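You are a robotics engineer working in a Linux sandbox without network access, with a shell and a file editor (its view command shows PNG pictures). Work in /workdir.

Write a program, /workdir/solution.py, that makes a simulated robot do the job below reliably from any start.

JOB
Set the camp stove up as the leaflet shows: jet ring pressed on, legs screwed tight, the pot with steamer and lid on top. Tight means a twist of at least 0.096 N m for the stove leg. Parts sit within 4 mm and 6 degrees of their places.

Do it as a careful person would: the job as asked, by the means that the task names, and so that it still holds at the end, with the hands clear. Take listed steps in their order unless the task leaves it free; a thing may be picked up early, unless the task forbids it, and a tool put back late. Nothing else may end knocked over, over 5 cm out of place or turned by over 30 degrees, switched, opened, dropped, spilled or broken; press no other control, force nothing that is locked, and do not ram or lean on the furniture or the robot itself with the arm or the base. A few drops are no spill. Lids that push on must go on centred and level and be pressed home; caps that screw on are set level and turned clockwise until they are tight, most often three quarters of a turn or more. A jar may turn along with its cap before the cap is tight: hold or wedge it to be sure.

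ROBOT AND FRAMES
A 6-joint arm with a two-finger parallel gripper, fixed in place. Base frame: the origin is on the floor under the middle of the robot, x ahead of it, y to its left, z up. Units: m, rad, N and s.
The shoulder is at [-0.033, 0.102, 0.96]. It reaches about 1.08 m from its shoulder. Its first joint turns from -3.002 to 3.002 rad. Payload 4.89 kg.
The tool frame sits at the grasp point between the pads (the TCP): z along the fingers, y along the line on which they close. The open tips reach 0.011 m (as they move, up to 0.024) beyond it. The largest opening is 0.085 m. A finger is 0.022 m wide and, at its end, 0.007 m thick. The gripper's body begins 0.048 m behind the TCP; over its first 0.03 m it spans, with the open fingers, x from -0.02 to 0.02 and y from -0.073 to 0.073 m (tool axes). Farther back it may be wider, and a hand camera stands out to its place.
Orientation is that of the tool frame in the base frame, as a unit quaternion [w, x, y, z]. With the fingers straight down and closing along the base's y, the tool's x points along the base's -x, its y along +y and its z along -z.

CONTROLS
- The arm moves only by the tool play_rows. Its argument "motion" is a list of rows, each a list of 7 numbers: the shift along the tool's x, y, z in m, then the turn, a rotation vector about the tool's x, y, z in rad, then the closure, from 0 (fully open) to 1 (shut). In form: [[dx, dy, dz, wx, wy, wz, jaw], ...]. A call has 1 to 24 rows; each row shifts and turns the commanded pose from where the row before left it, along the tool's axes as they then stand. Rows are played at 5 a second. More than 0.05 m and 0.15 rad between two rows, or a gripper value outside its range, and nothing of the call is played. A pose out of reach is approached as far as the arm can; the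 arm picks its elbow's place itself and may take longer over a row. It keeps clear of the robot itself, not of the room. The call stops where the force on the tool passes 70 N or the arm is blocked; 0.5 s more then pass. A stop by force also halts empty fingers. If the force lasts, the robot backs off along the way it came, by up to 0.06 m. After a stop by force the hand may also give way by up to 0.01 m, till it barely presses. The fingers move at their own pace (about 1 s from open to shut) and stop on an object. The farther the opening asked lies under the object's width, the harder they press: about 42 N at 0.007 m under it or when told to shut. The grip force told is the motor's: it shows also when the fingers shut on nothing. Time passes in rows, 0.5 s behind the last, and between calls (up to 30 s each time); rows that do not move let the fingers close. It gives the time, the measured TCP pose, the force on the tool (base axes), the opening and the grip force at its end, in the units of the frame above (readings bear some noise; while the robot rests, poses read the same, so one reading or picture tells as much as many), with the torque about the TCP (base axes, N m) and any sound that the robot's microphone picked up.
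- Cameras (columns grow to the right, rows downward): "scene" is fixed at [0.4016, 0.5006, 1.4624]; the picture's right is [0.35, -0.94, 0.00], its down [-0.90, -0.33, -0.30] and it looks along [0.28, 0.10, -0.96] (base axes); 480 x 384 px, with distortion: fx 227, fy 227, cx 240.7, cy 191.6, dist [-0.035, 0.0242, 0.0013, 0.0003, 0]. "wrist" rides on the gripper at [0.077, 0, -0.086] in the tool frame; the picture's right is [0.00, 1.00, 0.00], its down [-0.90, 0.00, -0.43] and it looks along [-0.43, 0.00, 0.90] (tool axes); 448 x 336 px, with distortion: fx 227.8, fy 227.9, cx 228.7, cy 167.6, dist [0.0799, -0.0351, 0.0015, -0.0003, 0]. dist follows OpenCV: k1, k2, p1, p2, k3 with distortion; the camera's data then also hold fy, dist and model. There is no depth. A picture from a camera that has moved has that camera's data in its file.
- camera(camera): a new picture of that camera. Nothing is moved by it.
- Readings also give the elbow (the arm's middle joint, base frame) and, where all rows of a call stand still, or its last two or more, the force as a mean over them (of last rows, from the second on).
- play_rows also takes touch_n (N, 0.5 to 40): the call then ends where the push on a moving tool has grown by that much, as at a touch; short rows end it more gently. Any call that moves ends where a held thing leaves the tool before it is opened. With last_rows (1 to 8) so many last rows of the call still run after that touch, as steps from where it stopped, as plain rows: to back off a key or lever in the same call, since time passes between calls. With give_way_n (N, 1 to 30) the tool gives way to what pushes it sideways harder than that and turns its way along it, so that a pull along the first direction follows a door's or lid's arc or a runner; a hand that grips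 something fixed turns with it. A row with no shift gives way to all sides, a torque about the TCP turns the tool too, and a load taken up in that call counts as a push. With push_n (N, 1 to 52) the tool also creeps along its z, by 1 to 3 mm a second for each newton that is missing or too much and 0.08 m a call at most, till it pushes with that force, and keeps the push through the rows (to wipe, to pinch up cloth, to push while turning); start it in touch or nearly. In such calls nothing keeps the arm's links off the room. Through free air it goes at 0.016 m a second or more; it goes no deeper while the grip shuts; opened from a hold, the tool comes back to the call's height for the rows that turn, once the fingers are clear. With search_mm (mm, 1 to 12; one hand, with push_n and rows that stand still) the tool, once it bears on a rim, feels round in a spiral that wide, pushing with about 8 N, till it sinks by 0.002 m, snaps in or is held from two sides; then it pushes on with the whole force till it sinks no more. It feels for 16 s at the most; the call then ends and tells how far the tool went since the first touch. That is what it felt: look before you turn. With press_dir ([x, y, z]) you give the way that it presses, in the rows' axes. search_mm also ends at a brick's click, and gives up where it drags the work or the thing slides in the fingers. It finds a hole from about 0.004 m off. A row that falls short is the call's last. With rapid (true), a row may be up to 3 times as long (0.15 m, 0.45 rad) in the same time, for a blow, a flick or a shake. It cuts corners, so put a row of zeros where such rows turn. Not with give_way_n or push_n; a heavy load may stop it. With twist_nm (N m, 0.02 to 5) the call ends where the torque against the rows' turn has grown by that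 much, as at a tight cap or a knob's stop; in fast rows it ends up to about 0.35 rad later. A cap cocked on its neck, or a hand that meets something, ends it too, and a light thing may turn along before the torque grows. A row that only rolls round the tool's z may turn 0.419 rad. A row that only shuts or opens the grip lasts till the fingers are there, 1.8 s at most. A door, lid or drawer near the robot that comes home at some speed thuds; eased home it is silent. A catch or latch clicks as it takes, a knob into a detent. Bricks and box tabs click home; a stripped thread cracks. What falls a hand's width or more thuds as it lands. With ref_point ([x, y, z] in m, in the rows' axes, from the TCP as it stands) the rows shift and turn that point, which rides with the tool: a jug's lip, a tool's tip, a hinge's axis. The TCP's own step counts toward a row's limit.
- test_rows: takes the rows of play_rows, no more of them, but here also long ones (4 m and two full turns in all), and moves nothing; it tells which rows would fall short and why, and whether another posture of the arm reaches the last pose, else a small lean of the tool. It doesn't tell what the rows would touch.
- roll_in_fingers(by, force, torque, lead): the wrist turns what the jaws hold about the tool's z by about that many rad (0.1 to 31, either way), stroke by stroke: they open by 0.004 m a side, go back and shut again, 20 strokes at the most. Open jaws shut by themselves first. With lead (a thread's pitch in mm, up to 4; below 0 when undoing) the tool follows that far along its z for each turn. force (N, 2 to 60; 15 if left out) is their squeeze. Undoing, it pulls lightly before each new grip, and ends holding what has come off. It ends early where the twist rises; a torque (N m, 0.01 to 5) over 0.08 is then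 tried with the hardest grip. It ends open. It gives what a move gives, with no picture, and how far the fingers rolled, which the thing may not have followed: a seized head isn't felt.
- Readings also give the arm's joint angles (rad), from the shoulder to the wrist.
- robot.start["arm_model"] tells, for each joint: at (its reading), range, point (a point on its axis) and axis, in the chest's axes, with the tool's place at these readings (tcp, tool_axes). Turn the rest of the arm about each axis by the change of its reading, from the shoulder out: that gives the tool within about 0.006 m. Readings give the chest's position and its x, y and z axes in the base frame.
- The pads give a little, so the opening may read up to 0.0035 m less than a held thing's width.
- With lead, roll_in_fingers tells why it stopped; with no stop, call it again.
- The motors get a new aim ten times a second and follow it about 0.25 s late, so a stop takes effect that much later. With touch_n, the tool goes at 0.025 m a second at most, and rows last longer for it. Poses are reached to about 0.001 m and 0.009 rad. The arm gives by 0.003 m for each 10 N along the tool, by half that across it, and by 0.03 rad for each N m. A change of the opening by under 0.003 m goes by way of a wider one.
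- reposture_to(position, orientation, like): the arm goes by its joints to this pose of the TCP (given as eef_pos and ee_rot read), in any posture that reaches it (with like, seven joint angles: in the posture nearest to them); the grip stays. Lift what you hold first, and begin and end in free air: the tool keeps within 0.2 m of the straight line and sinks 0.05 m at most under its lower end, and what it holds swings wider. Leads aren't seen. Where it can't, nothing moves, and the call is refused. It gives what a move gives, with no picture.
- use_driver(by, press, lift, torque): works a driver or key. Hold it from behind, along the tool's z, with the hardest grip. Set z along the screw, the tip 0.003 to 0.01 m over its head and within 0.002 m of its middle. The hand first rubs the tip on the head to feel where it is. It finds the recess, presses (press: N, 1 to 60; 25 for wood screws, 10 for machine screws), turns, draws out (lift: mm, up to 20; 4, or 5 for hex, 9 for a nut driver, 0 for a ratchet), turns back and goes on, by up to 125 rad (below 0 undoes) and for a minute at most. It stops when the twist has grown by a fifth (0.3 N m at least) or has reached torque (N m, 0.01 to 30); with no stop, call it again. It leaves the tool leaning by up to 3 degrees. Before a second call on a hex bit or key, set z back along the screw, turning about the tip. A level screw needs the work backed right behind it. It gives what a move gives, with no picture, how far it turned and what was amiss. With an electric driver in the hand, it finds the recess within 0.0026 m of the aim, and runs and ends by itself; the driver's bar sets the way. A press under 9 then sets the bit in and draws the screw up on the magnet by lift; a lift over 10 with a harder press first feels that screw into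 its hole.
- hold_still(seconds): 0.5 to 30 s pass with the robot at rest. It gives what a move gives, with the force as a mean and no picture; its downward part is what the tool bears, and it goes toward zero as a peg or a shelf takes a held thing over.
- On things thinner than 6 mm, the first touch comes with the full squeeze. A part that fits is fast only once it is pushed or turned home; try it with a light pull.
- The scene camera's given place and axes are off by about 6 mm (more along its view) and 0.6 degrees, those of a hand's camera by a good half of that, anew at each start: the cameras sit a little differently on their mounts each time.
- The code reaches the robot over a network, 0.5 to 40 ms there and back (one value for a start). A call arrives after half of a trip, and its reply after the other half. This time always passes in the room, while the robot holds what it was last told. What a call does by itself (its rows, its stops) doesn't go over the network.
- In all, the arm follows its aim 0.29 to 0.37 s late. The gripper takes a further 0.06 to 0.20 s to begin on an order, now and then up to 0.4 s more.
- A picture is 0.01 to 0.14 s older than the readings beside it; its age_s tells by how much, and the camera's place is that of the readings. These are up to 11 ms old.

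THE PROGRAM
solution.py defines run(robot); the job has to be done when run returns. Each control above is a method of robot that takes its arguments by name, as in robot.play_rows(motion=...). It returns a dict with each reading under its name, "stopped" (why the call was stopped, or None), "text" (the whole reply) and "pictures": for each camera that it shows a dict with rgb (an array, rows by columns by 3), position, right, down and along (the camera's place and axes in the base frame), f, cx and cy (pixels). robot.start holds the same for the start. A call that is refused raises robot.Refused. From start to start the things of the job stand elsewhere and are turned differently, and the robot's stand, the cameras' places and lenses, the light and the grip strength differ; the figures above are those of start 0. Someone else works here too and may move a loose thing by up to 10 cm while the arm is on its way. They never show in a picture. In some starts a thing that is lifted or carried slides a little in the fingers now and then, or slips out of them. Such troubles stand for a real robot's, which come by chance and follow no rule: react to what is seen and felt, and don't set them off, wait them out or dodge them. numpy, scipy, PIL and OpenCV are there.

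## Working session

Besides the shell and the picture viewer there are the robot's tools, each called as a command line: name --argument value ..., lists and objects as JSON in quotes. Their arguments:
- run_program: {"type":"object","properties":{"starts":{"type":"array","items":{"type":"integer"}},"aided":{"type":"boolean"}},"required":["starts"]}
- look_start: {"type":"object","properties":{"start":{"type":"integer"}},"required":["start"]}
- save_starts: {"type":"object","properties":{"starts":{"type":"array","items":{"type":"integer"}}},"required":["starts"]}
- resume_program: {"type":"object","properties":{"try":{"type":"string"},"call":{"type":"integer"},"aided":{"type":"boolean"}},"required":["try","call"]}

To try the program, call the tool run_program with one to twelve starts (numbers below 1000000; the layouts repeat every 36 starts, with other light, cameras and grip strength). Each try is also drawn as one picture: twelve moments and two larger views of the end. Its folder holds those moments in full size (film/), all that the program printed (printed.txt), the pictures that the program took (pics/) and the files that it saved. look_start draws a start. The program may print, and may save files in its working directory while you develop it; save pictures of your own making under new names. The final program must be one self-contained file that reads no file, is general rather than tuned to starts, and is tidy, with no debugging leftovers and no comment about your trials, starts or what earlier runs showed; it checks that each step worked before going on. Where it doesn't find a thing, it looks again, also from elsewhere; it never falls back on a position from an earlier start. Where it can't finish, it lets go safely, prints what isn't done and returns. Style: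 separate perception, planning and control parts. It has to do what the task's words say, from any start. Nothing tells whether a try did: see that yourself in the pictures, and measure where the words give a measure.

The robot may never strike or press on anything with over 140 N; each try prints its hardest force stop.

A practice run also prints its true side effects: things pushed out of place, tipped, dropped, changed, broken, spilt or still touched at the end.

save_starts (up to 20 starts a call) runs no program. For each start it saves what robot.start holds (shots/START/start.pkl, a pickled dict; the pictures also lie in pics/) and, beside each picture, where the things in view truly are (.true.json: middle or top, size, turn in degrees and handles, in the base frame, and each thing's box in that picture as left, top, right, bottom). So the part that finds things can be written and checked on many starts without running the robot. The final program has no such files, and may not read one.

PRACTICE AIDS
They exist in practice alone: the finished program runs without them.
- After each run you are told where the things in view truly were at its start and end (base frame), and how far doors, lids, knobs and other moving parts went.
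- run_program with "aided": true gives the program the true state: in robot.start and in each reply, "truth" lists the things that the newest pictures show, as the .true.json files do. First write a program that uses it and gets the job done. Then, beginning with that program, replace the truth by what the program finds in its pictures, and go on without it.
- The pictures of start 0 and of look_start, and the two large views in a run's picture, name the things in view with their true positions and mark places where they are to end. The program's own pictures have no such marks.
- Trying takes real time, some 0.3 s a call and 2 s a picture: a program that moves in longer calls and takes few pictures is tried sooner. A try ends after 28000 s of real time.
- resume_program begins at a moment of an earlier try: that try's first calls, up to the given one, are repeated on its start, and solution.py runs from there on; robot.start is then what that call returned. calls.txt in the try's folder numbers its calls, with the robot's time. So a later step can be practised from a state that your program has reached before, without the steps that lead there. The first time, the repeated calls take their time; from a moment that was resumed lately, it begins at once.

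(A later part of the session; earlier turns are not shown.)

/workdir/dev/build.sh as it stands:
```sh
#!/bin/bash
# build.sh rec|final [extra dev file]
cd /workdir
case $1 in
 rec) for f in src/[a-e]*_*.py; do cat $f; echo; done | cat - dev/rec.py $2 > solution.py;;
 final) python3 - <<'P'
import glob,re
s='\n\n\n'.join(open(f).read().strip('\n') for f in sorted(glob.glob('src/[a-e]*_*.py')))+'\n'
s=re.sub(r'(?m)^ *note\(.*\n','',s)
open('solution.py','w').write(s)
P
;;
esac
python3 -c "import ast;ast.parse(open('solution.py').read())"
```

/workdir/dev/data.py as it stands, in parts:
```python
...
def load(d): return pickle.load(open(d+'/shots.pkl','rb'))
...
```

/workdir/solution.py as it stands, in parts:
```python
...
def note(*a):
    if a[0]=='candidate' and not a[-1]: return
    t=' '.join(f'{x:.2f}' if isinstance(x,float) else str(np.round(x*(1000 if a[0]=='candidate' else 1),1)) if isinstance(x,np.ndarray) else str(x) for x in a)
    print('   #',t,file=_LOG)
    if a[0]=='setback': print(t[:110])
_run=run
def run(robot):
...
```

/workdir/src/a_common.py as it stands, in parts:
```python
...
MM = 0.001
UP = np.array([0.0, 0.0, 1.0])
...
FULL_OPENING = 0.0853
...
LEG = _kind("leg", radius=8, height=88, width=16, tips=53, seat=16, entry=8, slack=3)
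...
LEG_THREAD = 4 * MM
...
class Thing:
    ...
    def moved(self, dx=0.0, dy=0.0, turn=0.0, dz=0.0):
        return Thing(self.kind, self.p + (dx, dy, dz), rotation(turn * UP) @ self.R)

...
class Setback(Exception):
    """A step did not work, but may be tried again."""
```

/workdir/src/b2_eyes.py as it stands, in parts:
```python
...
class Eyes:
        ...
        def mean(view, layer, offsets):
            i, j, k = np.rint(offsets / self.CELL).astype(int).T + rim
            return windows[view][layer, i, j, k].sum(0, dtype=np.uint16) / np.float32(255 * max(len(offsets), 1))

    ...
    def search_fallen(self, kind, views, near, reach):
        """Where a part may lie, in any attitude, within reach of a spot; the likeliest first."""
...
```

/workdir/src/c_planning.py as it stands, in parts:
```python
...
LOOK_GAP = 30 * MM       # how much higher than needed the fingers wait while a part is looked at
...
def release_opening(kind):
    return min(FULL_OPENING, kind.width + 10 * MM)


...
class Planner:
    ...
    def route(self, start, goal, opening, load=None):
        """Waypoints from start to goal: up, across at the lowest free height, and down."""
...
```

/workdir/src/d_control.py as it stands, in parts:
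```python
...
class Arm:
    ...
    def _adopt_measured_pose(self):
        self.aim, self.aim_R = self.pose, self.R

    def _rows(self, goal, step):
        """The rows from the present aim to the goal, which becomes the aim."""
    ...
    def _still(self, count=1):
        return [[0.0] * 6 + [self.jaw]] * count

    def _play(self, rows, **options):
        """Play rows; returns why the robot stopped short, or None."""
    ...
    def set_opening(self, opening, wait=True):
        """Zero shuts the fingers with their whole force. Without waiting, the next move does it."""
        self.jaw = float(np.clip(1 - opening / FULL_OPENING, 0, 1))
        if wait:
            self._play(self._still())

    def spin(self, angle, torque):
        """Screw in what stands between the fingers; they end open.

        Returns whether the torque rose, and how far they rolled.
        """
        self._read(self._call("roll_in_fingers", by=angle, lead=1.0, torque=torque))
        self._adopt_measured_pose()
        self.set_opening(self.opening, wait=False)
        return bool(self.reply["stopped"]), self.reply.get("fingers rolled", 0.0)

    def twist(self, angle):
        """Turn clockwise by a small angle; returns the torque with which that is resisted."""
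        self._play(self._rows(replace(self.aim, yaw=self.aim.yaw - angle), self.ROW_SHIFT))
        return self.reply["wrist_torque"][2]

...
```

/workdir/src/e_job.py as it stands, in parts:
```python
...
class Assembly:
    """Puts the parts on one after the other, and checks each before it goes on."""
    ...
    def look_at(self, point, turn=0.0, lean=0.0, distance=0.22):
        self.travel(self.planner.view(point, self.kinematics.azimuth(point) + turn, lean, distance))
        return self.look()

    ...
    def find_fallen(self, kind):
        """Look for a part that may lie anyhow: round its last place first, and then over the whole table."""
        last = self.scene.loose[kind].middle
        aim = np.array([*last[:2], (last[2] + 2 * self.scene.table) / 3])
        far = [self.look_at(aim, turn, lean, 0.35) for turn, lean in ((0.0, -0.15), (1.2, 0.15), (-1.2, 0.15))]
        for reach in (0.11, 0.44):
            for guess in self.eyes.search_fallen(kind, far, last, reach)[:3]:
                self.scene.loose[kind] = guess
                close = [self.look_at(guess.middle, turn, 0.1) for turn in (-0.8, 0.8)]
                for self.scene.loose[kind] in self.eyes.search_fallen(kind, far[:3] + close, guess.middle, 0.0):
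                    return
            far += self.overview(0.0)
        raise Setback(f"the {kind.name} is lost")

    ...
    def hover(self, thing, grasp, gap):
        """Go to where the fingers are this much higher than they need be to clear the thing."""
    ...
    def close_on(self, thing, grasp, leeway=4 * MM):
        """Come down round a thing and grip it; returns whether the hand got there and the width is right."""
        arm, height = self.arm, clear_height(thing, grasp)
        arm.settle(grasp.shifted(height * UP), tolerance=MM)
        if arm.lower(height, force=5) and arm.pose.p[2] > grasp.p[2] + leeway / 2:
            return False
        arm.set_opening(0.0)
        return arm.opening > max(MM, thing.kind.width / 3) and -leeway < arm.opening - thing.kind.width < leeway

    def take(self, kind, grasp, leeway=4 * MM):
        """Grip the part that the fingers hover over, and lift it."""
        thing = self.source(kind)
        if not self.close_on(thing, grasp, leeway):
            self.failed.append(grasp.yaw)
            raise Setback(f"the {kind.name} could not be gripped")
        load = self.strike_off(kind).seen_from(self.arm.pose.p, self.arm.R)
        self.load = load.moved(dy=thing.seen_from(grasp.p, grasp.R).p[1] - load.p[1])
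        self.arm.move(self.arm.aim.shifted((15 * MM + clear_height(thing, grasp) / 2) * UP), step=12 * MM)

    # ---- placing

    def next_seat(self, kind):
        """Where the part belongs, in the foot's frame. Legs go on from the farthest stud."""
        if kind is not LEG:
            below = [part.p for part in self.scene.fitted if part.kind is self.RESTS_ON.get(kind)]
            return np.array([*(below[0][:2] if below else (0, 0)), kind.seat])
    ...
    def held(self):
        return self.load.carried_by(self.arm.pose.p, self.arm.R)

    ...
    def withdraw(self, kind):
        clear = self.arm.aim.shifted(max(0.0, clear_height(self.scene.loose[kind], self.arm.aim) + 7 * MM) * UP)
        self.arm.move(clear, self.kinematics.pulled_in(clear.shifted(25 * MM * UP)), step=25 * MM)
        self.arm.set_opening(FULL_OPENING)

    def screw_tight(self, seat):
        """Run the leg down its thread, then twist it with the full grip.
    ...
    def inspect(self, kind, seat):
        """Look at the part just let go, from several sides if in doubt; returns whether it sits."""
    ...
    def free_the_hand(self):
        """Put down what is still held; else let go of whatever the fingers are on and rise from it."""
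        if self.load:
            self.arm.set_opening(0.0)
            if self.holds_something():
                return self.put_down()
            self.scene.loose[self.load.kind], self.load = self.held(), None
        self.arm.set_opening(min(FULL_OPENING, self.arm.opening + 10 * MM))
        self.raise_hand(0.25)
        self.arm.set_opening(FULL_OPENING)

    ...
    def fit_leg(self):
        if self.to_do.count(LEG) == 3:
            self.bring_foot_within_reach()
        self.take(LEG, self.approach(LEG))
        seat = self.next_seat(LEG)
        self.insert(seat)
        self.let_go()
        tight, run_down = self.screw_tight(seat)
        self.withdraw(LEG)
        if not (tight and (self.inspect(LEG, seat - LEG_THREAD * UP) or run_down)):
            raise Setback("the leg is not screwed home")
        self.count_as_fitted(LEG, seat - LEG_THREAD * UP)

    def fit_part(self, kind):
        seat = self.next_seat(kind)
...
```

```bash
cd /workdir && python3 - <<'P'
import re
p='src/e_job.py'; s=open(p).read()
def rep(a,b):
    global s
    assert s.count(a)==1,(s.count(a),a)
    s=s.replace(a,b)
rep('''                for self.scene.loose[kind] in self.eyes.search_fallen(kind, far[:3] + close, guess.middle, 0.0):
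                    return
''','''                confirmed = self.eyes.search_fallen(kind, far[:3] + close, guess.middle, 0.0)
                if confirmed:
                    self.scene.loose[kind] = confirmed[0]
                    return
''')
rep('''        last = self.scene.loose[kind].middle
        aim = np.array([*last[:2], (last[2] + 2 * self.scene.table) / 3])
        far = [self.look_at(aim, turn, lean, 0.35) for turn, lean in ((0.0, -0.15), (1.2, 0.15), (-1.2, 0.15))]
''','''        last = self.scene.loose[kind].middle
        far = [self.look_at(last, turn, lean, 0.35) for turn, lean in ((0.0, -0.15), (1.2, 0.15), (-1.2, 0.15))]
''')
rep('''            self.scene.loose[self.load.kind], self.load = self.held(), None
''','''            lost, self.load = self.held(), None
            self.scene.loose[lost.kind] = lost.moved(dz=self.scene.table - lost.bottom)
''')
rep('''            arm.set_opening(0.0)
            gripped, torques = arm.opening > LEG.width / 2, []
            while gripped and len(torques) < 12:
                torques.append(arm.twist(0.06))
                if len(torques) >= 6 and not 0.04 < np.mean(torques[-5:]) < self.TIGHT:
                    break
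            arm.set_opening(release_opening(LEG))
            if not gripped or np.mean(torques[-5:]) >= self.TIGHT:
                return gripped, turned > 4 * np.pi
        return False, False
''','''            arm.set_opening(0.0)
            if arm.opening < LEG.width / 2:
                raise Setback("the leg is not on its stud")
            torques = [arm.twist(0.06) for _ in range(6)]
            while len(torques) < 12 and 0.04 < np.mean(torques[-5:]) < self.TIGHT:
                torques.append(arm.twist(0.06))
            arm.set_opening(release_opening(LEG))
            if np.mean(torques[-5:]) >= self.TIGHT:
                return True, turned > 4 * np.pi
        return False, False

    def unscrew(self, grasp):
        """Undo a leg that has not gone home, so that it can be set on anew."""
        leg = self.scene.loose[LEG]
        self.hover(leg, grasp, LOOK_GAP)
        self.hover(leg, grasp, 3 * MM)
        if self.close_on(leg, grasp):
            self.arm.spin(-31, 0.3)
''')
rep('''        tight, run_down = self.screw_tight(seat)
        self.withdraw(LEG)
        if not (tight and (self.inspect(LEG, seat - LEG_THREAD * UP) or run_down)):
            raise Setback("the leg is not screwed home")
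''','''        tight, run_down = self.screw_tight(seat)
        grasp = self.arm.aim
        self.withdraw(LEG)
        if not (tight and (self.inspect(LEG, seat - LEG_THREAD * UP) or run_down)):
            self.unscrew(grasp)
            raise Setback("the leg is not screwed home")
''')
open(p,'w').write(s)
p='src/d_control.py'; s=open(p).read()
rep('''        """Screw in what stands between the fingers; they end open.
''','''        """Screw in what stands between the fingers, or undo it if the angle is below zero.
''')
rep('lead=1.0, torque','lead=float(np.sign(angle)), torque')
open(p,'w').write(s)
P
cat > dev/drop.py <<'P'

# dev only: let parts fall in mid-carry, to practise the recovery
_travel=Assembly.travel
def _tr(self,goal):
    if not hasattr(self,'rs'):
        st=self.arm.robot.start; self.rs=np.random.RandomState(int(abs(st['wrist_force'][0]*100+st['wrist_force'][1]*1000+st['eef_pos'][0]*1e4))+SEED)
        self.drops=set(self.rs.choice(POOL,NDROP,replace=False))
    i=11-len(self.to_do)
    if not(self.load and i in self.drops): return _travel(self,goal)
    self.drops.remove(i); arm=self.arm; kind=self.load.kind; rows=[]
    for g in self.planner.route(arm.aim,goal,arm.opening,self.load): rows+=arm._rows(g,.048)+arm._still()*(len(rows)==0)
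    k=self.rs.randint(0,len(rows)); j=max(0,1-(kind.width+.008)/FULL_OPENING)
    rows=[list(r) for r in rows+arm._still(3)][:k+3]
    for r in rows[k:]: r[6]=j
    arm.jaw=j; arm._play(rows); arm._adopt_measured_pose(); arm._play(arm._still(2))
    raise Setback('TEST DROP '+kind.name)
Assembly.travel=_tr
SEED,POOL,NDROP=0,range(11),3
P
dev/build.sh rec && python3 -c "import solution"; grep -h "roll_in\|'by'" runs/017_start108/log.txt | head -4
```

```text
102 207.8 leg screw_tight 0 {'by': 31, 'lead': 1.0, 'torque': 0.13} [630.7 629.5 830.6] q6 2.642 F [0.0, 0.2, -0.7] T -0.04 w 24.9  {'fingers rolled': 18.5, 'strokes': 7}
103 252.4 leg screw_tight 0 {'by': 10, 'lead': 1.0, 'torque': 0.13} [630.5 629.4 830.2] q6 -0.239 F [0.9, 0.2, 0.9] T -0.01 w 24.9 the twist at the wrist rose to the torque asked for {'fingers rolled': 6.318, 'strokes': 5}
134 348.4 leg screw_tight 0 {'by': 31, 'lead': 1.0, 'torque': 0.13} [552.9 620.1 830.8] q6 2.716 F [-0.3, 0.6, -0.1] T 0.01 w 25.0  {'fingers rolled': 17.802, 'strokes': 7}
135 393.2 leg screw_tight 0 {'by': 10, 'lead': 1.0, 'torque': 0.13} [553.1 620.1 829.6] q6 -0.443 F [-0.7, -0.1, -0.5] T -0.01 w 25.0 the twist at the wrist rose to the torque asked for {'fingers rolled': 7.138, 'strokes': 5}
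```

run_program --starts '[110,85,112,113,114,115]' --aided true

```text
start 110: the program ran to its end; ended at 743 s after 325 calls; force stops 0; side effects: none; picture: runs/019_start110/film.png
truly, at the start (base frame, m): stove foot middle [0.699, 0.442, 0.751], turned -32.0 degrees; brass burner middle [0.665, 0.617, 0.758], turned 91.0 degrees; wick tube middle [0.372, 0.642, 0.76], turned 65.0 degrees; wind shield middle [0.648, 0.237, 0.769], turned -30.0 degrees; trivet middle [0.409, 0.518, 0.745], turned 93.0 degrees; enamel pot middle [0.82, 0.342, 0.773], turned 125.0 degrees; steamer basket middle [0.884, 0.225, 0.76], turned -126.0 degrees; pot lid middle [0.802, 0.152, 0.753], turned -140.0 degrees; jet ring middle [0.564, 0.372, 0.75], turned 164.0 degrees; stove leg middle [0.496, 0.632, 0.789], turned -51.0 degrees; stove leg middle [0.526, 0.595, 0.789], turned -51.0 degrees; stove leg middle [0.556, 0.557, 0.789], turned -51.0 degrees; leg holder middle [0.526, 0.595, 0.748], turned -51.0 degrees
truly, at the end (base frame, m): stove foot middle [0.7, 0.442, 0.751], turned -33.0 degrees; wind shield middle [0.701, 0.443, 0.781], turned -25.0 degrees; trivet middle [0.688, 0.442, 0.827], turned 87.0 degrees; enamel pot middle [0.7, 0.442, 0.865], turned 143.0 degrees; steamer basket middle [0.701, 0.443, 0.892], turned -107.0 degrees; pot lid middle [0.701, 0.443, 0.919], turned -117.0 degrees; jet ring middle [0.699, 0.442, 0.79], turned 162.0 degrees; stove leg middle [0.655, 0.445, 0.796], turned -99.0 degrees; stove leg middle [0.72, 0.402, 0.796], turned -171.0 degrees; leaflet middle [0.869, 0.657, 0.873], turned -45.0 degrees; leg holder middle [0.526, 0.595, 0.748], turned -51.0 degrees
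Setback: a move was stopped (stopped in row 2: the held thing left the tool; the commanded pose is now the measured one).
setback a move was stopped (stopped in row 2: the held thing left the tool; the commanded pose is now the meas
The stove is set up.

start 85: the program ran to its end; ended at 371 s after 210 calls; force stops 1, the hardest at 92 N; side effects: none; picture: runs/019_start85/film.png
truly, at the start (base frame, m): stove foot middle [0.692, 0.605, 0.751], turned 117.0 degrees; brass burner middle [0.458, 0.543, 0.758], turned -145.0 degrees; wick tube middle [0.587, 0.402, 0.76], turned -73.0 degrees; wind shield middle [0.71, 0.341, 0.769], turned -71.0 degrees; trivet middle [0.412, 0.776, 0.745], turned 58.0 degrees; enamel pot middle [0.789, 0.482, 0.773], turned -43.0 degrees; steamer basket middle [0.922, 0.455, 0.76], turned -22.0 degrees; pot lid middle [0.552, 0.49, 0.753], turned -143.0 degrees; jet ring middle [0.383, 0.639, 0.75], turned -143.0 degrees; stove leg middle [0.465, 0.693, 0.789], turned -55.0 degrees; stove leg middle [0.493, 0.654, 0.789], turned -55.0 degrees; stove leg middle [0.52, 0.615, 0.789], turned -55.0 degrees
truly, at the end (base frame, m): stove foot middle [0.69, 0.604, 0.751], turned 119.0 degrees; brass burner middle [0.678, 0.477, 0.768], turned 173.0 degrees; wind shield middle [0.71, 0.341, 0.769], turned -71.0 degrees; trivet middle [0.412, 0.776, 0.745], turned 58.0 degrees; enamel pot middle [0.789, 0.482, 0.773], turned -43.0 degrees; pot lid middle [0.552, 0.49, 0.753], turned -143.0 degrees; jet ring middle [0.68, 0.497, 0.768], turned 173.0 degrees; stove leg middle [0.465, 0.693, 0.789], turned -55.0 degrees; stove leg middle [0.493, 0.654, 0.789], turned -55.0 degrees; stove leg middle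 [0.588, 0.401, 0.784], turned -86.0 degrees; leaflet middle [0.803, 0.779, 0.873], turned -45.0 degrees; leg holder middle [0.493, 0.654, 0.748], turned -55.0 degrees
Setback: the arm did not get where it was sent.
setback the arm did not get where it was sent
Setback: the arm did not get where it was sent.
setback the arm did not get where it was sent
Setback: the arm did not get where it was sent.
setback the arm did not get where it was sent
Setback: there is no way to put the leg on.
setback there is no way to put the leg on
Setback: a move was stopped (stopped in row 1: the force on the tool passed its limit at 92 N (the readings are from after the stop); the commanded pose is now the measured one).
setback a move was stopped (stopped in row 1: the force on the tool passed its limit at 92 N (the readings are
Setback: a move was stopped (stopped in row 4: the held thing left the tool; the commanded pose is now the measured one).
setback a move was stopped (stopped in row 4: the held thing left the tool; the commanded pose is now the meas
Stopped: the leg could not be fitted. Not fitted: leg, leg, leg, wind shield, trivet, pot, steamer, lid.

start 112: the program ran to its end; ended at 746 s after 325 calls; force stops 0; side effects: none; picture: runs/019_start112/film.png
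truly, at the start (base frame, m): stove foot middle [0.666, 0.447, 0.751], turned -50.0 degrees; brass burner middle [0.703, 0.598, 0.758], turned 64.0 degrees; wick tube middle [0.577, 0.685, 0.76], turned -6.0 degrees; wind shield middle [0.723, 0.269, 0.769], turned -52.0 degrees; trivet middle [0.38, 0.594, 0.745], turned 85.0 degrees; enamel pot middle [0.862, 0.39, 0.773], turned -106.0 degrees; steamer basket middle [0.9, 0.253, 0.76], turned 158.0 degrees; pot lid middle [0.787, 0.128, 0.753], turned -13.0 degrees; jet ring middle [0.54, 0.396, 0.75], turned -143.0 degrees; stove leg middle [0.535, 0.62, 0.789], turned -42.0 degrees; stove leg middle [0.571, 0.589, 0.789], turned -42.0 degrees; stove leg middle [0.607, 0.557, 0.789], turned -42.0 degrees; leg holder middle [0.571, 0.589, 0.748], turned -42.0 degrees
truly, at the end (base frame, m): stove foot middle [0.666, 0.447, 0.751], turned -51.0 degrees; brass burner middle [0.666, 0.446, 0.77], turned 57.0 degrees; wind shield middle [0.665, 0.447, 0.781], turned -65.0 degrees; trivet middle [0.655, 0.451, 0.827], turned 69.0 degrees; enamel pot middle [0.666, 0.447, 0.865], turned -91.0 degrees; steamer basket middle [0.666, 0.447, 0.892], turned 176.0 degrees; pot lid middle [0.666, 0.448, 0.919], turned 13.0 degrees; jet ring middle [0.666, 0.446, 0.79], turned -147.0 degrees; stove leg middle [0.623, 0.463, 0.796], turned -100.0 degrees; stove leg middle [0.673, 0.402, 0.796], turned 10.0 degrees; leg holder middle [0.571, 0.589, 0.748], turned -42.0 degrees; leaflet middle [0.869, 0.657, 0.873], turned -45.0 degrees
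Setback: a move was stopped (stopped in row 9: the held thing left the tool; the commanded pose is now the measured one).
setback a move was stopped (stopped in row 9: the held thing left the tool; the commanded pose is now the meas
The stove is set up.

start 113: the program ran to its end; ended at 764 s after 349 calls; force stops 0; side effects: none; picture: runs/019_start113/film.png
truly, at the start (base frame, m): stove foot middle [0.574, 0.437, 0.751], turned -43.0 degrees; brass burner middle [0.502, 0.331, 0.758], turned -103.0 degrees; wick tube middle [0.365, 0.502, 0.76], turned -93.0 degrees; wind shield middle [0.591, 0.229, 0.769], turned -146.0 degrees; trivet middle [0.271, 0.561, 0.745], turned -117.0 degrees; enamel pot middle [0.719, 0.35, 0.773], turned 131.0 degrees; steamer basket middle [0.858, 0.3, 0.76], turned -48.0 degrees; pot lid middle [0.754, 0.178, 0.753], turned 160.0 degrees; jet ring middle [0.383, 0.392, 0.75], turned -132.0 degrees; stove leg middle [0.425, 0.6, 0.789], turned -53.0 degrees; stove leg middle [0.455, 0.562, 0.789], turned -53.0 degrees; stove leg middle [0.484, 0.524, 0.789], turned -53.0 degrees; breakfast muesli pack middle [0.779, 0.048, 0.756], turned -47.0 degrees; snack peanut pack middle [0.839, -0.019, 0.752], turned -42.0 degrees; trail meal pack middle [0.892, 0.158, 0.753], turned -43.0 degrees
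truly, at the end (base frame, m): stove foot middle [0.574, 0.435, 0.751], turned -43.0 degrees; brass burner middle [0.575, 0.435, 0.77], turned -99.0 degrees; wind shield middle [0.572, 0.437, 0.781], turned -152.0 degrees; trivet middle [0.578, 0.425, 0.827], turned -162.0 degrees; enamel pot middle [0.576, 0.436, 0.865], turned 141.0 degrees; steamer basket middle [0.576, 0.437, 0.892], turned -28.0 degrees; pot lid middle [0.577, 0.438, 0.919], turned -175.0 degrees; jet ring middle [0.575, 0.435, 0.79], turned -142.0 degrees; stove leg middle [0.53, 0.445, 0.796], turned -98.0 degrees; stove leg middle [0.587, 0.393, 0.796], turned -26.0 degrees; stove leg middle [0.604, 0.469, 0.796], turned -93.0 degrees; leaflet middle [0.766, 0.598, 0.873], turned -49.0 degrees; leg holder middle [0.455, 0.562, 0.748], turned -53.0 degrees
Setback: a move was stopped (stopped in row 3: the held thing left the tool; the commanded pose is now the measured one).
setback a move was stopped (stopped in row 3: the held thing left the tool; the commanded pose is now the meas
Setback: a move was stopped (stopped in row 7: the held thing left the tool; the commanded pose is now the measured one).
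setback a move was stopped (stopped in row 7: the held thing left the tool; the commanded pose is now the meas
The stove is set up.

start 114: the program ran to its end; ended at 691 s after 296 calls; force stops 0; side effects: none; picture: runs/019_start114/film.png
truly, at the start (base frame, m): stove foot middle [0.481, 0.534, 0.751], turned -132.0 degrees; brass burner middle [0.314, 0.488, 0.758], turned -38.0 degrees; wick tube middle [0.491, 0.751, 0.76], turned 58.0 degrees; wind shield middle [0.527, 0.364, 0.769], turned -45.0 degrees; trivet middle [0.244, 0.723, 0.745], turned 141.0 degrees; enamel pot middle [0.597, 0.609, 0.773], turned 136.0 degrees; steamer basket middle [0.773, 0.521, 0.76], turned 38.0 degrees; pot lid middle [0.627, 0.275, 0.753], turned -168.0 degrees; jet ring middle [0.339, 0.635, 0.75], turned 136.0 degrees; stove leg middle [0.357, 0.751, 0.789], turned -50.0 degrees; stove leg middle [0.388, 0.715, 0.789], turned -50.0 degrees; stove leg middle [0.419, 0.678, 0.789], turned -50.0 degrees; breakfast muesli pack middle [0.709, 0.189, 0.756], turned -47.0 degrees; snack peanut pack middle [0.769, 0.122, 0.752], turned -42.0 degrees; trail meal pack middle [0.821, 0.299, 0.753], turned -43.0 degrees; mini lunch box middle [0.88, 0.231, 0.759], turned -48.0 degrees
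truly, at the end (base frame, m): stove foot middle [0.481, 0.535, 0.751], turned -132.0 degrees; brass burner middle [0.481, 0.535, 0.77], turned -24.0 degrees; wind shield middle [0.48, 0.535, 0.781], turned -35.0 degrees; trivet middle [0.47, 0.531, 0.827], turned 107.0 degrees; enamel pot middle [0.482, 0.535, 0.865], turned 139.0 degrees; steamer basket middle [0.483, 0.535, 0.892], turned 53.0 degrees; pot lid middle [0.483, 0.536, 0.919], turned -143.0 degrees; jet ring middle [0.481, 0.535, 0.79], turned 122.0 degrees; stove leg middle [0.438, 0.521, 0.796], turned -94.0 degrees; stove leg middle [0.515, 0.504, 0.796], turned -8.0 degrees; stove leg middle [0.491, 0.579, 0.796], turned -58.0 degrees; leg holder middle [0.388, 0.715, 0.748], turned -50.0 degrees; leaflet middle [0.632, 0.818, 0.873], turned -47.0 degrees
The stove is set up.

start 115: the program ran to its end; ended at 666 s after 288 calls; force stops 0; side effects: none; picture: runs/019_start115/film.png
truly, at the start (base frame, m): stove foot middle [0.636, 0.495, 0.751], turned -45.0 degrees; brass burner middle [0.508, 0.427, 0.758], turned -143.0 degrees; wick tube middle [0.713, 0.576, 0.76], turned 14.0 degrees; wind shield middle [0.607, 0.287, 0.769], turned -79.0 degrees; trivet middle [0.351, 0.603, 0.745], turned -91.0 degrees; enamel pot middle [0.734, 0.387, 0.773], turned 30.0 degrees; steamer basket middle [0.835, 0.437, 0.76], turned 50.0 degrees; pot lid middle [0.827, 0.238, 0.753], turned -32.0 degrees; jet ring middle [0.456, 0.513, 0.75], turned 41.0 degrees; stove leg middle [0.585, 0.724, 0.789], turned -50.0 degrees; stove leg middle [0.616, 0.687, 0.789], turned -50.0 degrees; stove leg middle [0.646, 0.65, 0.789], turned -50.0 degrees
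truly, at the end (base frame, m): stove foot middle [0.636, 0.495, 0.751], turned -45.0 degrees; wind shield middle [0.636, 0.495, 0.781], turned -92.0 degrees; trivet middle [0.639, 0.484, 0.827], turned -165.0 degrees; enamel pot middle [0.636, 0.496, 0.865], turned 41.0 degrees; steamer basket middle [0.634, 0.495, 0.892], turned 61.0 degrees; pot lid middle [0.635, 0.495, 0.919], turned -9.0 degrees; stove leg middle [0.593, 0.507, 0.796], turned -105.0 degrees; stove leg middle [0.648, 0.452, 0.796], turned -30.0 degrees; leaflet middle [0.814, 0.715, 0.873], turned -46.0 degrees; leg holder middle [0.615, 0.687, 0.748], turned -50.0 degrees
The stove is set up.
```

```bash
cd /workdir && grep -n "setback" runs/019_start85/log.txt; awk 'NR>=95 && NR<=150' runs/019_start85/log.txt | cut -c1-210
```

```text
125:   # setback the arm did not get where it was sent
195:   # setback the arm did not get where it was sent
261:   # setback the arm did not get where it was sent
352:   # setback there is no way to put the leg on
422:   # setback a move was stopped (stopped in row 1: the force on the tool passed its limit at 92 N (the readings are from after the stop); the commanded pose is now the measured one)
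493:   # setback a move was stopped (stopped in row 4: the held thing left the tool; the commanded pose is now the measured one)
68 PIC 21 jet ring fit_part/approach/drift [('e foot', [0.692, 0.605, 0.751], 0.74, 117.0, 0), ('t ring', [0.383, 0.639, 0.75], 0.74, -143.0, 0)]
   # update jet ring 0.60
69 99.5 jet ring fit_part/take/close_on 1  [381.1 638.7 787.8] q6 -0.185 F [0.1, -0.6, -0.3] T 0.02 w 77.0  
70 100.4 jet ring fit_part/take/close_on 1  [380.2 639.1 784.7] q6 -0.183 F [-0.5, -0.7, 0.4] T 0.01 w 77.0  
71 101.2 jet ring fit_part/take/close_on 1  [383.3 639.6 784.7] q6 -0.187 F [0.6, 0.5, 0.8] T -0.01 w 77.0  
72 103.1 jet ring fit_part/take/close_on 6 {'touch_n': 5} [383.7 640.7 763.4] q6 -0.187 F [0.7, -0.1, 0.3] T -0.01 w 77.0  
73 105.2 jet ring fit_part/take/close_on 1  [383.7 640.6 763.4] q6 -0.187 F [-0.2, -1.0, 0.6] T 0.01 w 57.0  
74 106.4 jet ring fit_part/take 3  [383.9 640.6 789. ] q6 -0.187 F [-0.4, -0.2, 0.2] T 0.01 w 57.0  
75 110.7 jet ring fit_part/insert/line_up/travel 13  [691.1 606.6 859.8] q6 -0.15 F [-1.0, -0.1, 0.5] T 0.02 w 57.0  
76 PIC 22 jet ring fit_part/insert/line_up [('e foot', [0.692, 0.605, 0.751], 0.74, 117.0, 0), ('t ring', [0.69, 0.605, 0.846], 0.836, -163.0, 0)]
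   # confirm jet ring 0.53
   # update stove foot 0.45
77 111.7 jet ring fit_part/insert/line_up 1  [691.9 606.1 823.1] q6 -0.152 F [0.2, 1.1, 0.0] T 0.0 w 57.0  
78 112.5 jet ring fit_part/insert/line_up 1  [690.7 606.2 818.7] q6 -0.15 F [0.0, 0.6, 0.2] T -0.01 w 57.0  
79 113.4 jet ring fit_part/insert/line_up 1  [692.6 605.6 818.9] q6 -0.152 F [0.1, 0.1, -0.5] T -0.02 w 57.0  
80 PIC 23 jet ring fit_part/insert/line_up [('e foot', [0.692, 0.605, 0.751], 0.74, 117.0, 0), ('t ring', [0.691, 0.604, 0.805], 0.795, -163.0, 0)]
   # confirm jet ring 0.50
81 115.2 jet ring fit_part/insert 5 {'touch_n': 3} [691.9 606.1 803.5] q6 -0.152 F [0.2, -0.3, -0.8] T -0.01 w 57.0 stopped in row 5: the force on the tool changed by as much a {'heard': 'snap'}
82 116.4 jet ring fit_part/insert 3 {'touch_n': 12} [692.6 606.8 803.3] q6 -0.152 F [-2.0, -2.8, 8.0] T 0.04 w 57.0  
83 118.1 jet ring fit_part/let_go 1  [692.5 606.8 803.4] q6 -0.152 F [0.1, -0.2, 0.0] T -0.01 w 66.8  
84 119.5 jet ring fit_part/withdraw 4  [694.6 606.3 855.6] q6 -0.154 F [0.9, -0.2, -0.2] T 0.04 w 66.8  
85 120.8 jet ring fit_part/withdraw 1  [694.7 606.3 855.6] q6 -0.154 F [0.3, 0.0, -0.4] T 0.0 w 85.7  
86 PIC 24 jet ring fit_part/inspect [('e foot', [0.692, 0.605, 0.751], 0.74, 117.0, 0), ('t ring', [0.692, 0.606, 0.79], 0.78, -163.0, 0)]
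   # update stove foot 0.48
   # confirm jet ring 0.63
   # inspect jet ring [0.4 0.8 0. ] 0.25
87 124.5 leg fit_leg/bring_foot_within_reach/hover/travel 14  [646.5 561.1 848.6] q6 -1.738 F [-0.4, -0.7, 0.3] T 0.0 w 85.7  
88 126.2 leg fit_leg/bring_foot_within_reach/hover 2  [644.  560.8 803.7] q6 -1.738 F [-9.6, -9.1, 22.9] T 0.05 w 12.3  
89 127.0 leg fit_leg/bring_foot_within_reach/hover 1  [645.7 561.5 797.8] q6 -1.745 F [-14.8, -11.4, 38.5] T 0.16 w 11.2  
90 127.9 leg fit_leg/bring_foot_within_reach/hover 1  [645.8 561.9 797.3] q6 -1.737 F [-13.1, -11.9, 49.1] T 0.16 w 11.7  
   # setback the arm did not get where it was sent
91 128.9 leg recover/free_the_hand 1  [644.4 560.7 796.1] q6 -1.735 F [-17.3, -14.8, 49.5] T 0.2 w 19.5  
92 130.6 leg recover/free_the_hand/raise_hand 5  [656.4 572.6 959.4] q6 -1.719 F [0.3, 0.3, -0.3] T -0.03 w 21.6  
93 131.6 leg recover/free_the_hand/raise_hand 1  [645.8 560.7 989.2] q6 -1.74 F [0.3, 0.1, -0.5] T 0.03 w 21.6  
94 133.2 leg recover/free_the_hand 1  [645.9 560.7 989. ] q6 -1.74 F [0.0, 0.1, 0.4] T -0.03 w 85.3  
95 136.5 leg recover/find_fallen/look_at/travel 13  [ 531.1  626.6 1039. ] q6 -0.166 F [-0.5, 0.0, 1.5] T 0.0 w 85.3  
96 PIC 25 leg recover/find_fallen/look_at [('e foot', [0.692, 0.605, 0.751], 0.74, 117.0, 0), ('ve leg', [0.465, 0.693, 0.789], 0.745, -55.0, 0), ('ve leg', [0.493, 0.654, 0.789], 0.745, -55.0, 0), ('ve leg', [
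97 139.6 leg recover/find_fallen/look_at/travel 12  [ 550.6  563.6 1033.8] q6 -1.503 F [-0.2, 0.5, 0.3] T 0.01 w 85.3  
98 PIC 26 leg recover/find_fallen/look_at [('e foot', [0.692, 0.605, 0.751], 0.74, 117.0, 0), ('ve leg', [0.465, 0.693, 0.789], 0.745, -55.0, 0), ('ve leg', [0.493, 0.654, 0.789], 0.745, -55.0, 0), ('ve leg', [
99 143.9 leg recover/find_fallen/look_at/travel 18  [ 463.   626.9 1033.1] q6 1.127 F [-0.2, 0.1, -0.3] T 0.01 w 85.3  
100 PIC 27 leg recover/find_fallen/look_at [('e foot', [0.692, 0.605, 0.751], 0.74, 117.0, 0), ('ve leg', [0.465, 0.693, 0.789], 0.745, -55.0, 0), ('ve leg', [0.493, 0.654, 0.789], 0.745, -55.0, 0), ('ve leg', 
   # fallen leg [[ 28.5 520.3 615.9 783.5   0. ]
 [ 28.  520.2 615.9 783.5   0. ]
 [ 27.8 520.3 615.9 783.5   0. ]
 [ 27.2 520.4 615.6 783.5   0. ]
 [ 27.2 520.3 615.5 786.9   0.3]
 [ 26.3 520.2 615.3 787.2   0. ]
 [ 25.  522.6 618.3 786.1   9.5]
 [ 24.4 518.1 618.4 783.8   7.8]
 [ 23.8 683.6 767.9 750.5  90. ]
 [ 22.8 683.3 767.7 750.9  92.4]
 [ 21.1 523.9 619.7 785.6  13.1]
 [ 19.6 662.7 763.7 775.2  48.2]
 [ 18.4 682.6 740.2 770.  120.6]
 [ 18.  678.3 771.3 747.5  90. ]
 [ 17.7 671.6 761.3 765.   66.6]
```

View /workdir/runs/019_start85/film.png

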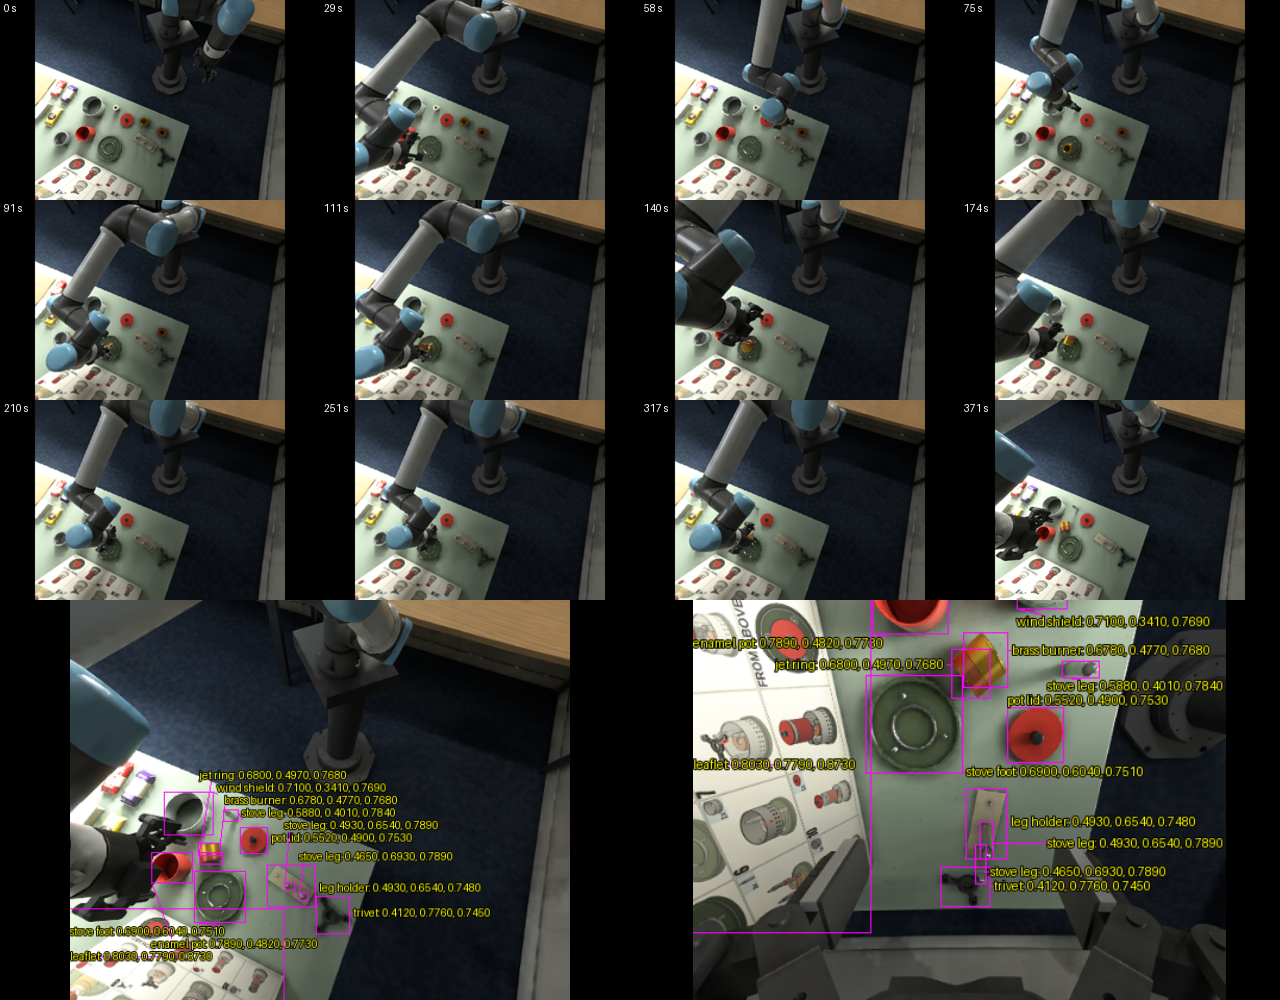

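```bash
cd /workdir && python3 - <<'P'
import re
p='dev/rec.py'; s=open(p).read()
s=s.replace("    t=' '.join(","    if a[0]=='fallen': a=(*a[:2],*a[2][:3])\n    t=' '.join(",1)
s=s.replace("    if a[0]=='setback': print(t[:110])\n","")
open(p,'w').write(s)
P
cat > dev/lg.sh <<'P'
#!/bin/bash
# lg.sh run from to : calls of a log, short
awk -v a=$2 -v b=$3 '/^[0-9]/{n=$1} n>=a && n<=b && !/^ \[/' /workdir/runs/$1/log.txt | sed -E 's/ PIC ([0-9]+) (.*) (\S*) \[\(.*/ PIC \1 \3/; s/fit_(part|leg)\///; s/ +/ /g' | cut -c1-${4:-170}
P
chmod +x dev/lg.sh; dev/lg.sh 019_start85 150 205
```

```text
150 255.3 leg bring_foot_within_reach 2 [646.4 562.9 855.3] q6 -1.735 F [0.2, -0.6, -0.4] T 0.01 w 36.8 
151 258.8 leg bring_foot_within_reach/look_at/travel 14 [703.6 618.2 863.4] q6 -0.15 F [0.9, 0.1, 0.4] T -0.02 w 85.3 
152 PIC 40 bring_foot_within_reach/look_at
 # update stove foot 0.22
153 260.8 leg bring_foot_within_reach/find_again/look_at/travel 6 [674.8 592.5 996. ] q6 -0.157 F [0.2, 0.2, 0.5] T 0.0 w 85.3 
154 PIC 41 bring_foot_within_reach/find_again/look_at
 # candidate stove foot 0.22 [692. 605.6 739.5] True
155 264.6 leg approach/hover/travel 8 [518.3 614.9 887.1] q6 -0.431 F [-0.1, 0.2, 0.7] T 0.01 w 85.3 
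156 PIC 42 approach/drift
 # update leg 0.41
157 266.5 leg approach/hover 3 [518.2 617.2 859.6] q6 -0.429 F [-1.1, -0.6, -0.1] T 0.02 w 35.2 
158 267.4 leg approach/hover 1 [522.4 614.3 866.2] q6 -0.447 F [0.3, 0.0, -0.1] T 0.0 w 35.2 
159 PIC 43 approach/drift
 # update leg 0.39
160 268.3 leg take/close_on 1 [522.6 614.2 865.1] q6 -0.445 F [0.2, 0.0, 0.7] T 0.0 w 35.2 
161 269.2 leg take/close_on 1 [523.6 614.1 862.9] q6 -0.445 F [-0.1, -0.6, 0.4] T -0.01 w 35.2 
162 270.0 leg take/close_on 1 [521.7 614.9 861.8] q6 -0.443 F [0.7, 0.2, 0.4] T -0.02 w 35.2 
163 270.9 leg take/close_on 1 [520.6 615.2 861.8] q6 -0.442 F [-0.5, -0.1, 0.3] T -0.02 w 35.2 
164 273.7 leg take/close_on 11 {'touch_n': 5} [519.4 615.1 822.7] q6 -0.442 F [-0.1, -0.1, 1.0] T 0.02 w 35.2 
165 275.2 leg take/close_on 1 [519.4 615.1 822.7] q6 -0.442 F [-0.5, 1.0, 0.3] T -0.01 w 15.7 
166 276.4 leg take 3 [519.8 615.8 858.1] q6 -0.442 F [-0.1, -0.5, -0.6] T 0.02 w 15.7 
 # setback there is no way to put the leg on
167 277.3 leg recover/free_the_hand 1 [519.9 615.8 858. ] q6 -0.442 F [0.1, 0.1, -1.0] T 0.01 w 15.7 
168 280.1 leg recover/free_the_hand/put_down/travel 8 [587.5 401. 864.1] q6 -0.213 F [0.5, -0.8, -1.5] T -0.02 w 15.7 
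169 283.6 leg recover/free_the_hand/put_down 15 {'touch_n': 3} [587.9 401.4 817.8] q6 -0.213 F [1.8, 0.3, -0.4] T 0.01 w 15.7 stopped in row 15: the force on the tool cha
170 284.6 leg recover/free_the_hand/put_down/let_go 1 [587.9 401.4 817.8] q6 -0.213 F [0.0, 0.1, 1.0] T 0.03 w 25.8 
171 286.1 leg recover/free_the_hand/put_down/withdraw 4 [587. 400.2 889.3] q6 -0.215 F [0.6, -0.7, 0.8] T 0.03 w 25.8 
172 287.7 leg recover/free_the_hand/put_down/withdraw 1 [587. 400.2 889.2] q6 -0.215 F [-0.4, 0.1, 0.0] T -0.01 w 85.2 
173 289.8 leg recover/find_fallen/look_at/travel 7 [ 601.9 412.7 1032. ] q6 -0.192 F [-0.3, 0.1, 0.2] T -0.01 w 85.2 
174 PIC 44 recover/find_fallen/look_at
175 292.9 leg recover/find_fallen/look_at/travel 12 [ 605.1 346.1 1028.8] q6 -1.559 F [0.7, 0.2, -0.1] T 0.02 w 85.2 
176 PIC 45 recover/find_fallen/look_at
177 297.2 leg recover/find_fallen/look_at/travel 18 [ 539.9 432.5 1027.1] q6 1.114 F [0.5, -1.0, -1.1] T 0.03 w 85.2 
178 PIC 46 recover/find_fallen/look_at
 # fallen leg [[ 31. 588.2 401.3 783.5 0. ]
179 307.7 leg recover/find_fallen/look_at/travel 8 [589.3 402.5 906.7] q6 0.611 F [0.0, -0.1, -0.6] T 0.0 w 85.2 
180 PIC 47 recover/find_fallen/look_at
181 311.1 leg recover/find_fallen/look_at/travel 13 [588.7 404.9 909.7] q6 -1.04 F [0.3, -0.6, 0.0] T 0.01 w 85.2 
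182 PIC 48 recover/find_fallen/look_at
 # fallen leg [[ 32. 588.2 401.4 783.5 0. ]
 # found leg [588.2 401.4 783.5] 0.00
183 317.1 leg bring_foot_within_reach/hover/travel 11 [646. 562.2 846.8] q6 -1.737 F [-0.2, -0.6, -0.4] T -0.01 w 85.2 
184 318.8 leg bring_foot_within_reach/hover 2 [655.1 570.7 819.3] q6 -1.74 F [13.1, 14.1, 47.9] T 0.24 w 41.0 
185 319.7 leg bring_foot_within_reach/hover 1 [655.2 571.6 826.5] q6 -1.738 F [-6.1, -0.5, 16.2] T -0.07 w 17.8 stopped in row 1: the force on the tool passed its limit a
 # setback a move was stopped (stopped in row 1: the force on the tool passed its limit at 92 N (the readings are from after the stop); the commanded pose is now the meas
186 322.4 leg recover/free_the_hand 1 [654.4 571.6 828.6] q6 -1.738 F [0.2, 0.3, 0.2] T 0.0 w 27.6 {'stops so far': '1, the hardest at 92 N'}
187 324.0 leg recover/free_the_hand/raise_hand 5 [658.6 572.7 979.9] q6 -1.738 F [0.0, 0.3, 0.9] T 0.0 w 27.6 {'stops so far': '1, the hardest at 92 N'}
188 324.9 leg recover/free_the_hand/raise_hand 1 [655.6 570.4 991. ] q6 -1.737 F [-0.3, 0.1, -0.4] T -0.01 w 27.6 {'stops so far': '1, the hardest at 92 N'}
189 326.7 leg recover/free_the_hand 1 [655.6 570.5 990.9] q6 -1.737 F [-0.6, 0.9, 0.0] T 0.01 w 85.4 {'stops so far': '1, the hardest at 92 N'}
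190 330.2 leg recover/find_fallen/look_at/travel 14 [ 601.5 410.7 1035.3] q6 -0.183 F [-0.1, 0.3, 0.0] T -0.03 w 85.4 {'stops so far': '1, the hardest at 92 N'}
191 PIC 49 recover/find_fallen/look_at
192 333.3 leg recover/find_fallen/look_at/travel 12 [ 603.6 344.4 1029.4] q6 -1.553 F [-0.1, 0.2, -0.7] T 0.0 w 85.4 {'stops so far': '1, the hardest at 92 N'}
193 PIC 50 recover/find_fallen/look_at
194 337.7 leg recover/find_fallen/look_at/travel 18 [ 538.4 430.9 1030.2] q6 1.119 F [-0.1, 0.0, -1.2] T -0.01 w 85.4 {'stops so far': '1, the hardest at 92 N'}
195 PIC 51 recover/find_fallen/look_at
 # fallen leg [[ 30. 588.2 401.7 783.5 0. ]
196 348.1 leg recover/find_fallen/look_at/travel 8 [589.4 399.1 910.9] q6 0.611 F [0.7, 0.3, -0.5] T 0.04 w 85.4 {'stops so far': '1, the hardest at 92 N'}
197 PIC 52 recover/find_fallen/look_at
198 351.2 leg recover/find_fallen/look_at/travel 12 [587.4 402.1 910.5] q6 -1.033 F [0.2, -0.1, -0.9] T 0.03 w 85.4 {'stops so far': '1, the hardest at 92 N'}
199 PIC 53 recover/find_fallen/look_at
 # fallen leg [[ 31.9 588.1 401.6 783.5 0. ]
 # found leg [588.1 401.6 783.5] 0.00
200 357.1 leg bring_foot_within_reach/hover/travel 11 [645.4 562.1 847.5] q6 -1.735 F [0.6, 0.0, 0.0] T 0.0 w 85.4 {'stops so far': '1, the hardest at 92 N'}
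201 358.7 leg bring_foot_within_reach/hover 2 [647. 562.7 790.3] q6 -1.735 F [-0.1, 0.2, -0.3] T -0.01 w 13.8 {'stops so far': '1, the hardest at 92 N'}
202 359.6 leg bring_foot_within_reach/close_on 1 [647. 562.7 790.4] q6 -1.735 F [0.3, -0.9, -0.4] T -0.01 w 13.8 {'stops so far': '1, the hardest at 92 N'}
203 360.4 leg bring_foot_within_reach/close_on 1 [646.9 562. 788.7] q6 -1.735 F [-0.4, 0.1, 0.3] T 0.04 w 13.8 {'stops so far': '1, the hardest at 92 N'}
204 361.7 leg bring_foot_within_reach/close_on 3 {'touch_n': 5} [646.4 561.7 779.3] q6 -1.737 F [-0.5, 0.2, -0.6] T 0.02 w 13.8 {'stops so far': '1, the hardest at 92 N'}
205 362.9 leg bring_foot_within_reach/close_on 1 [647.5 562.6 779.5] q6 -1.731 F [3.0, 4.1, -0.2] T -0.17 w 5.5 {'stops so far': '1, the hardest at 92 N'}
```

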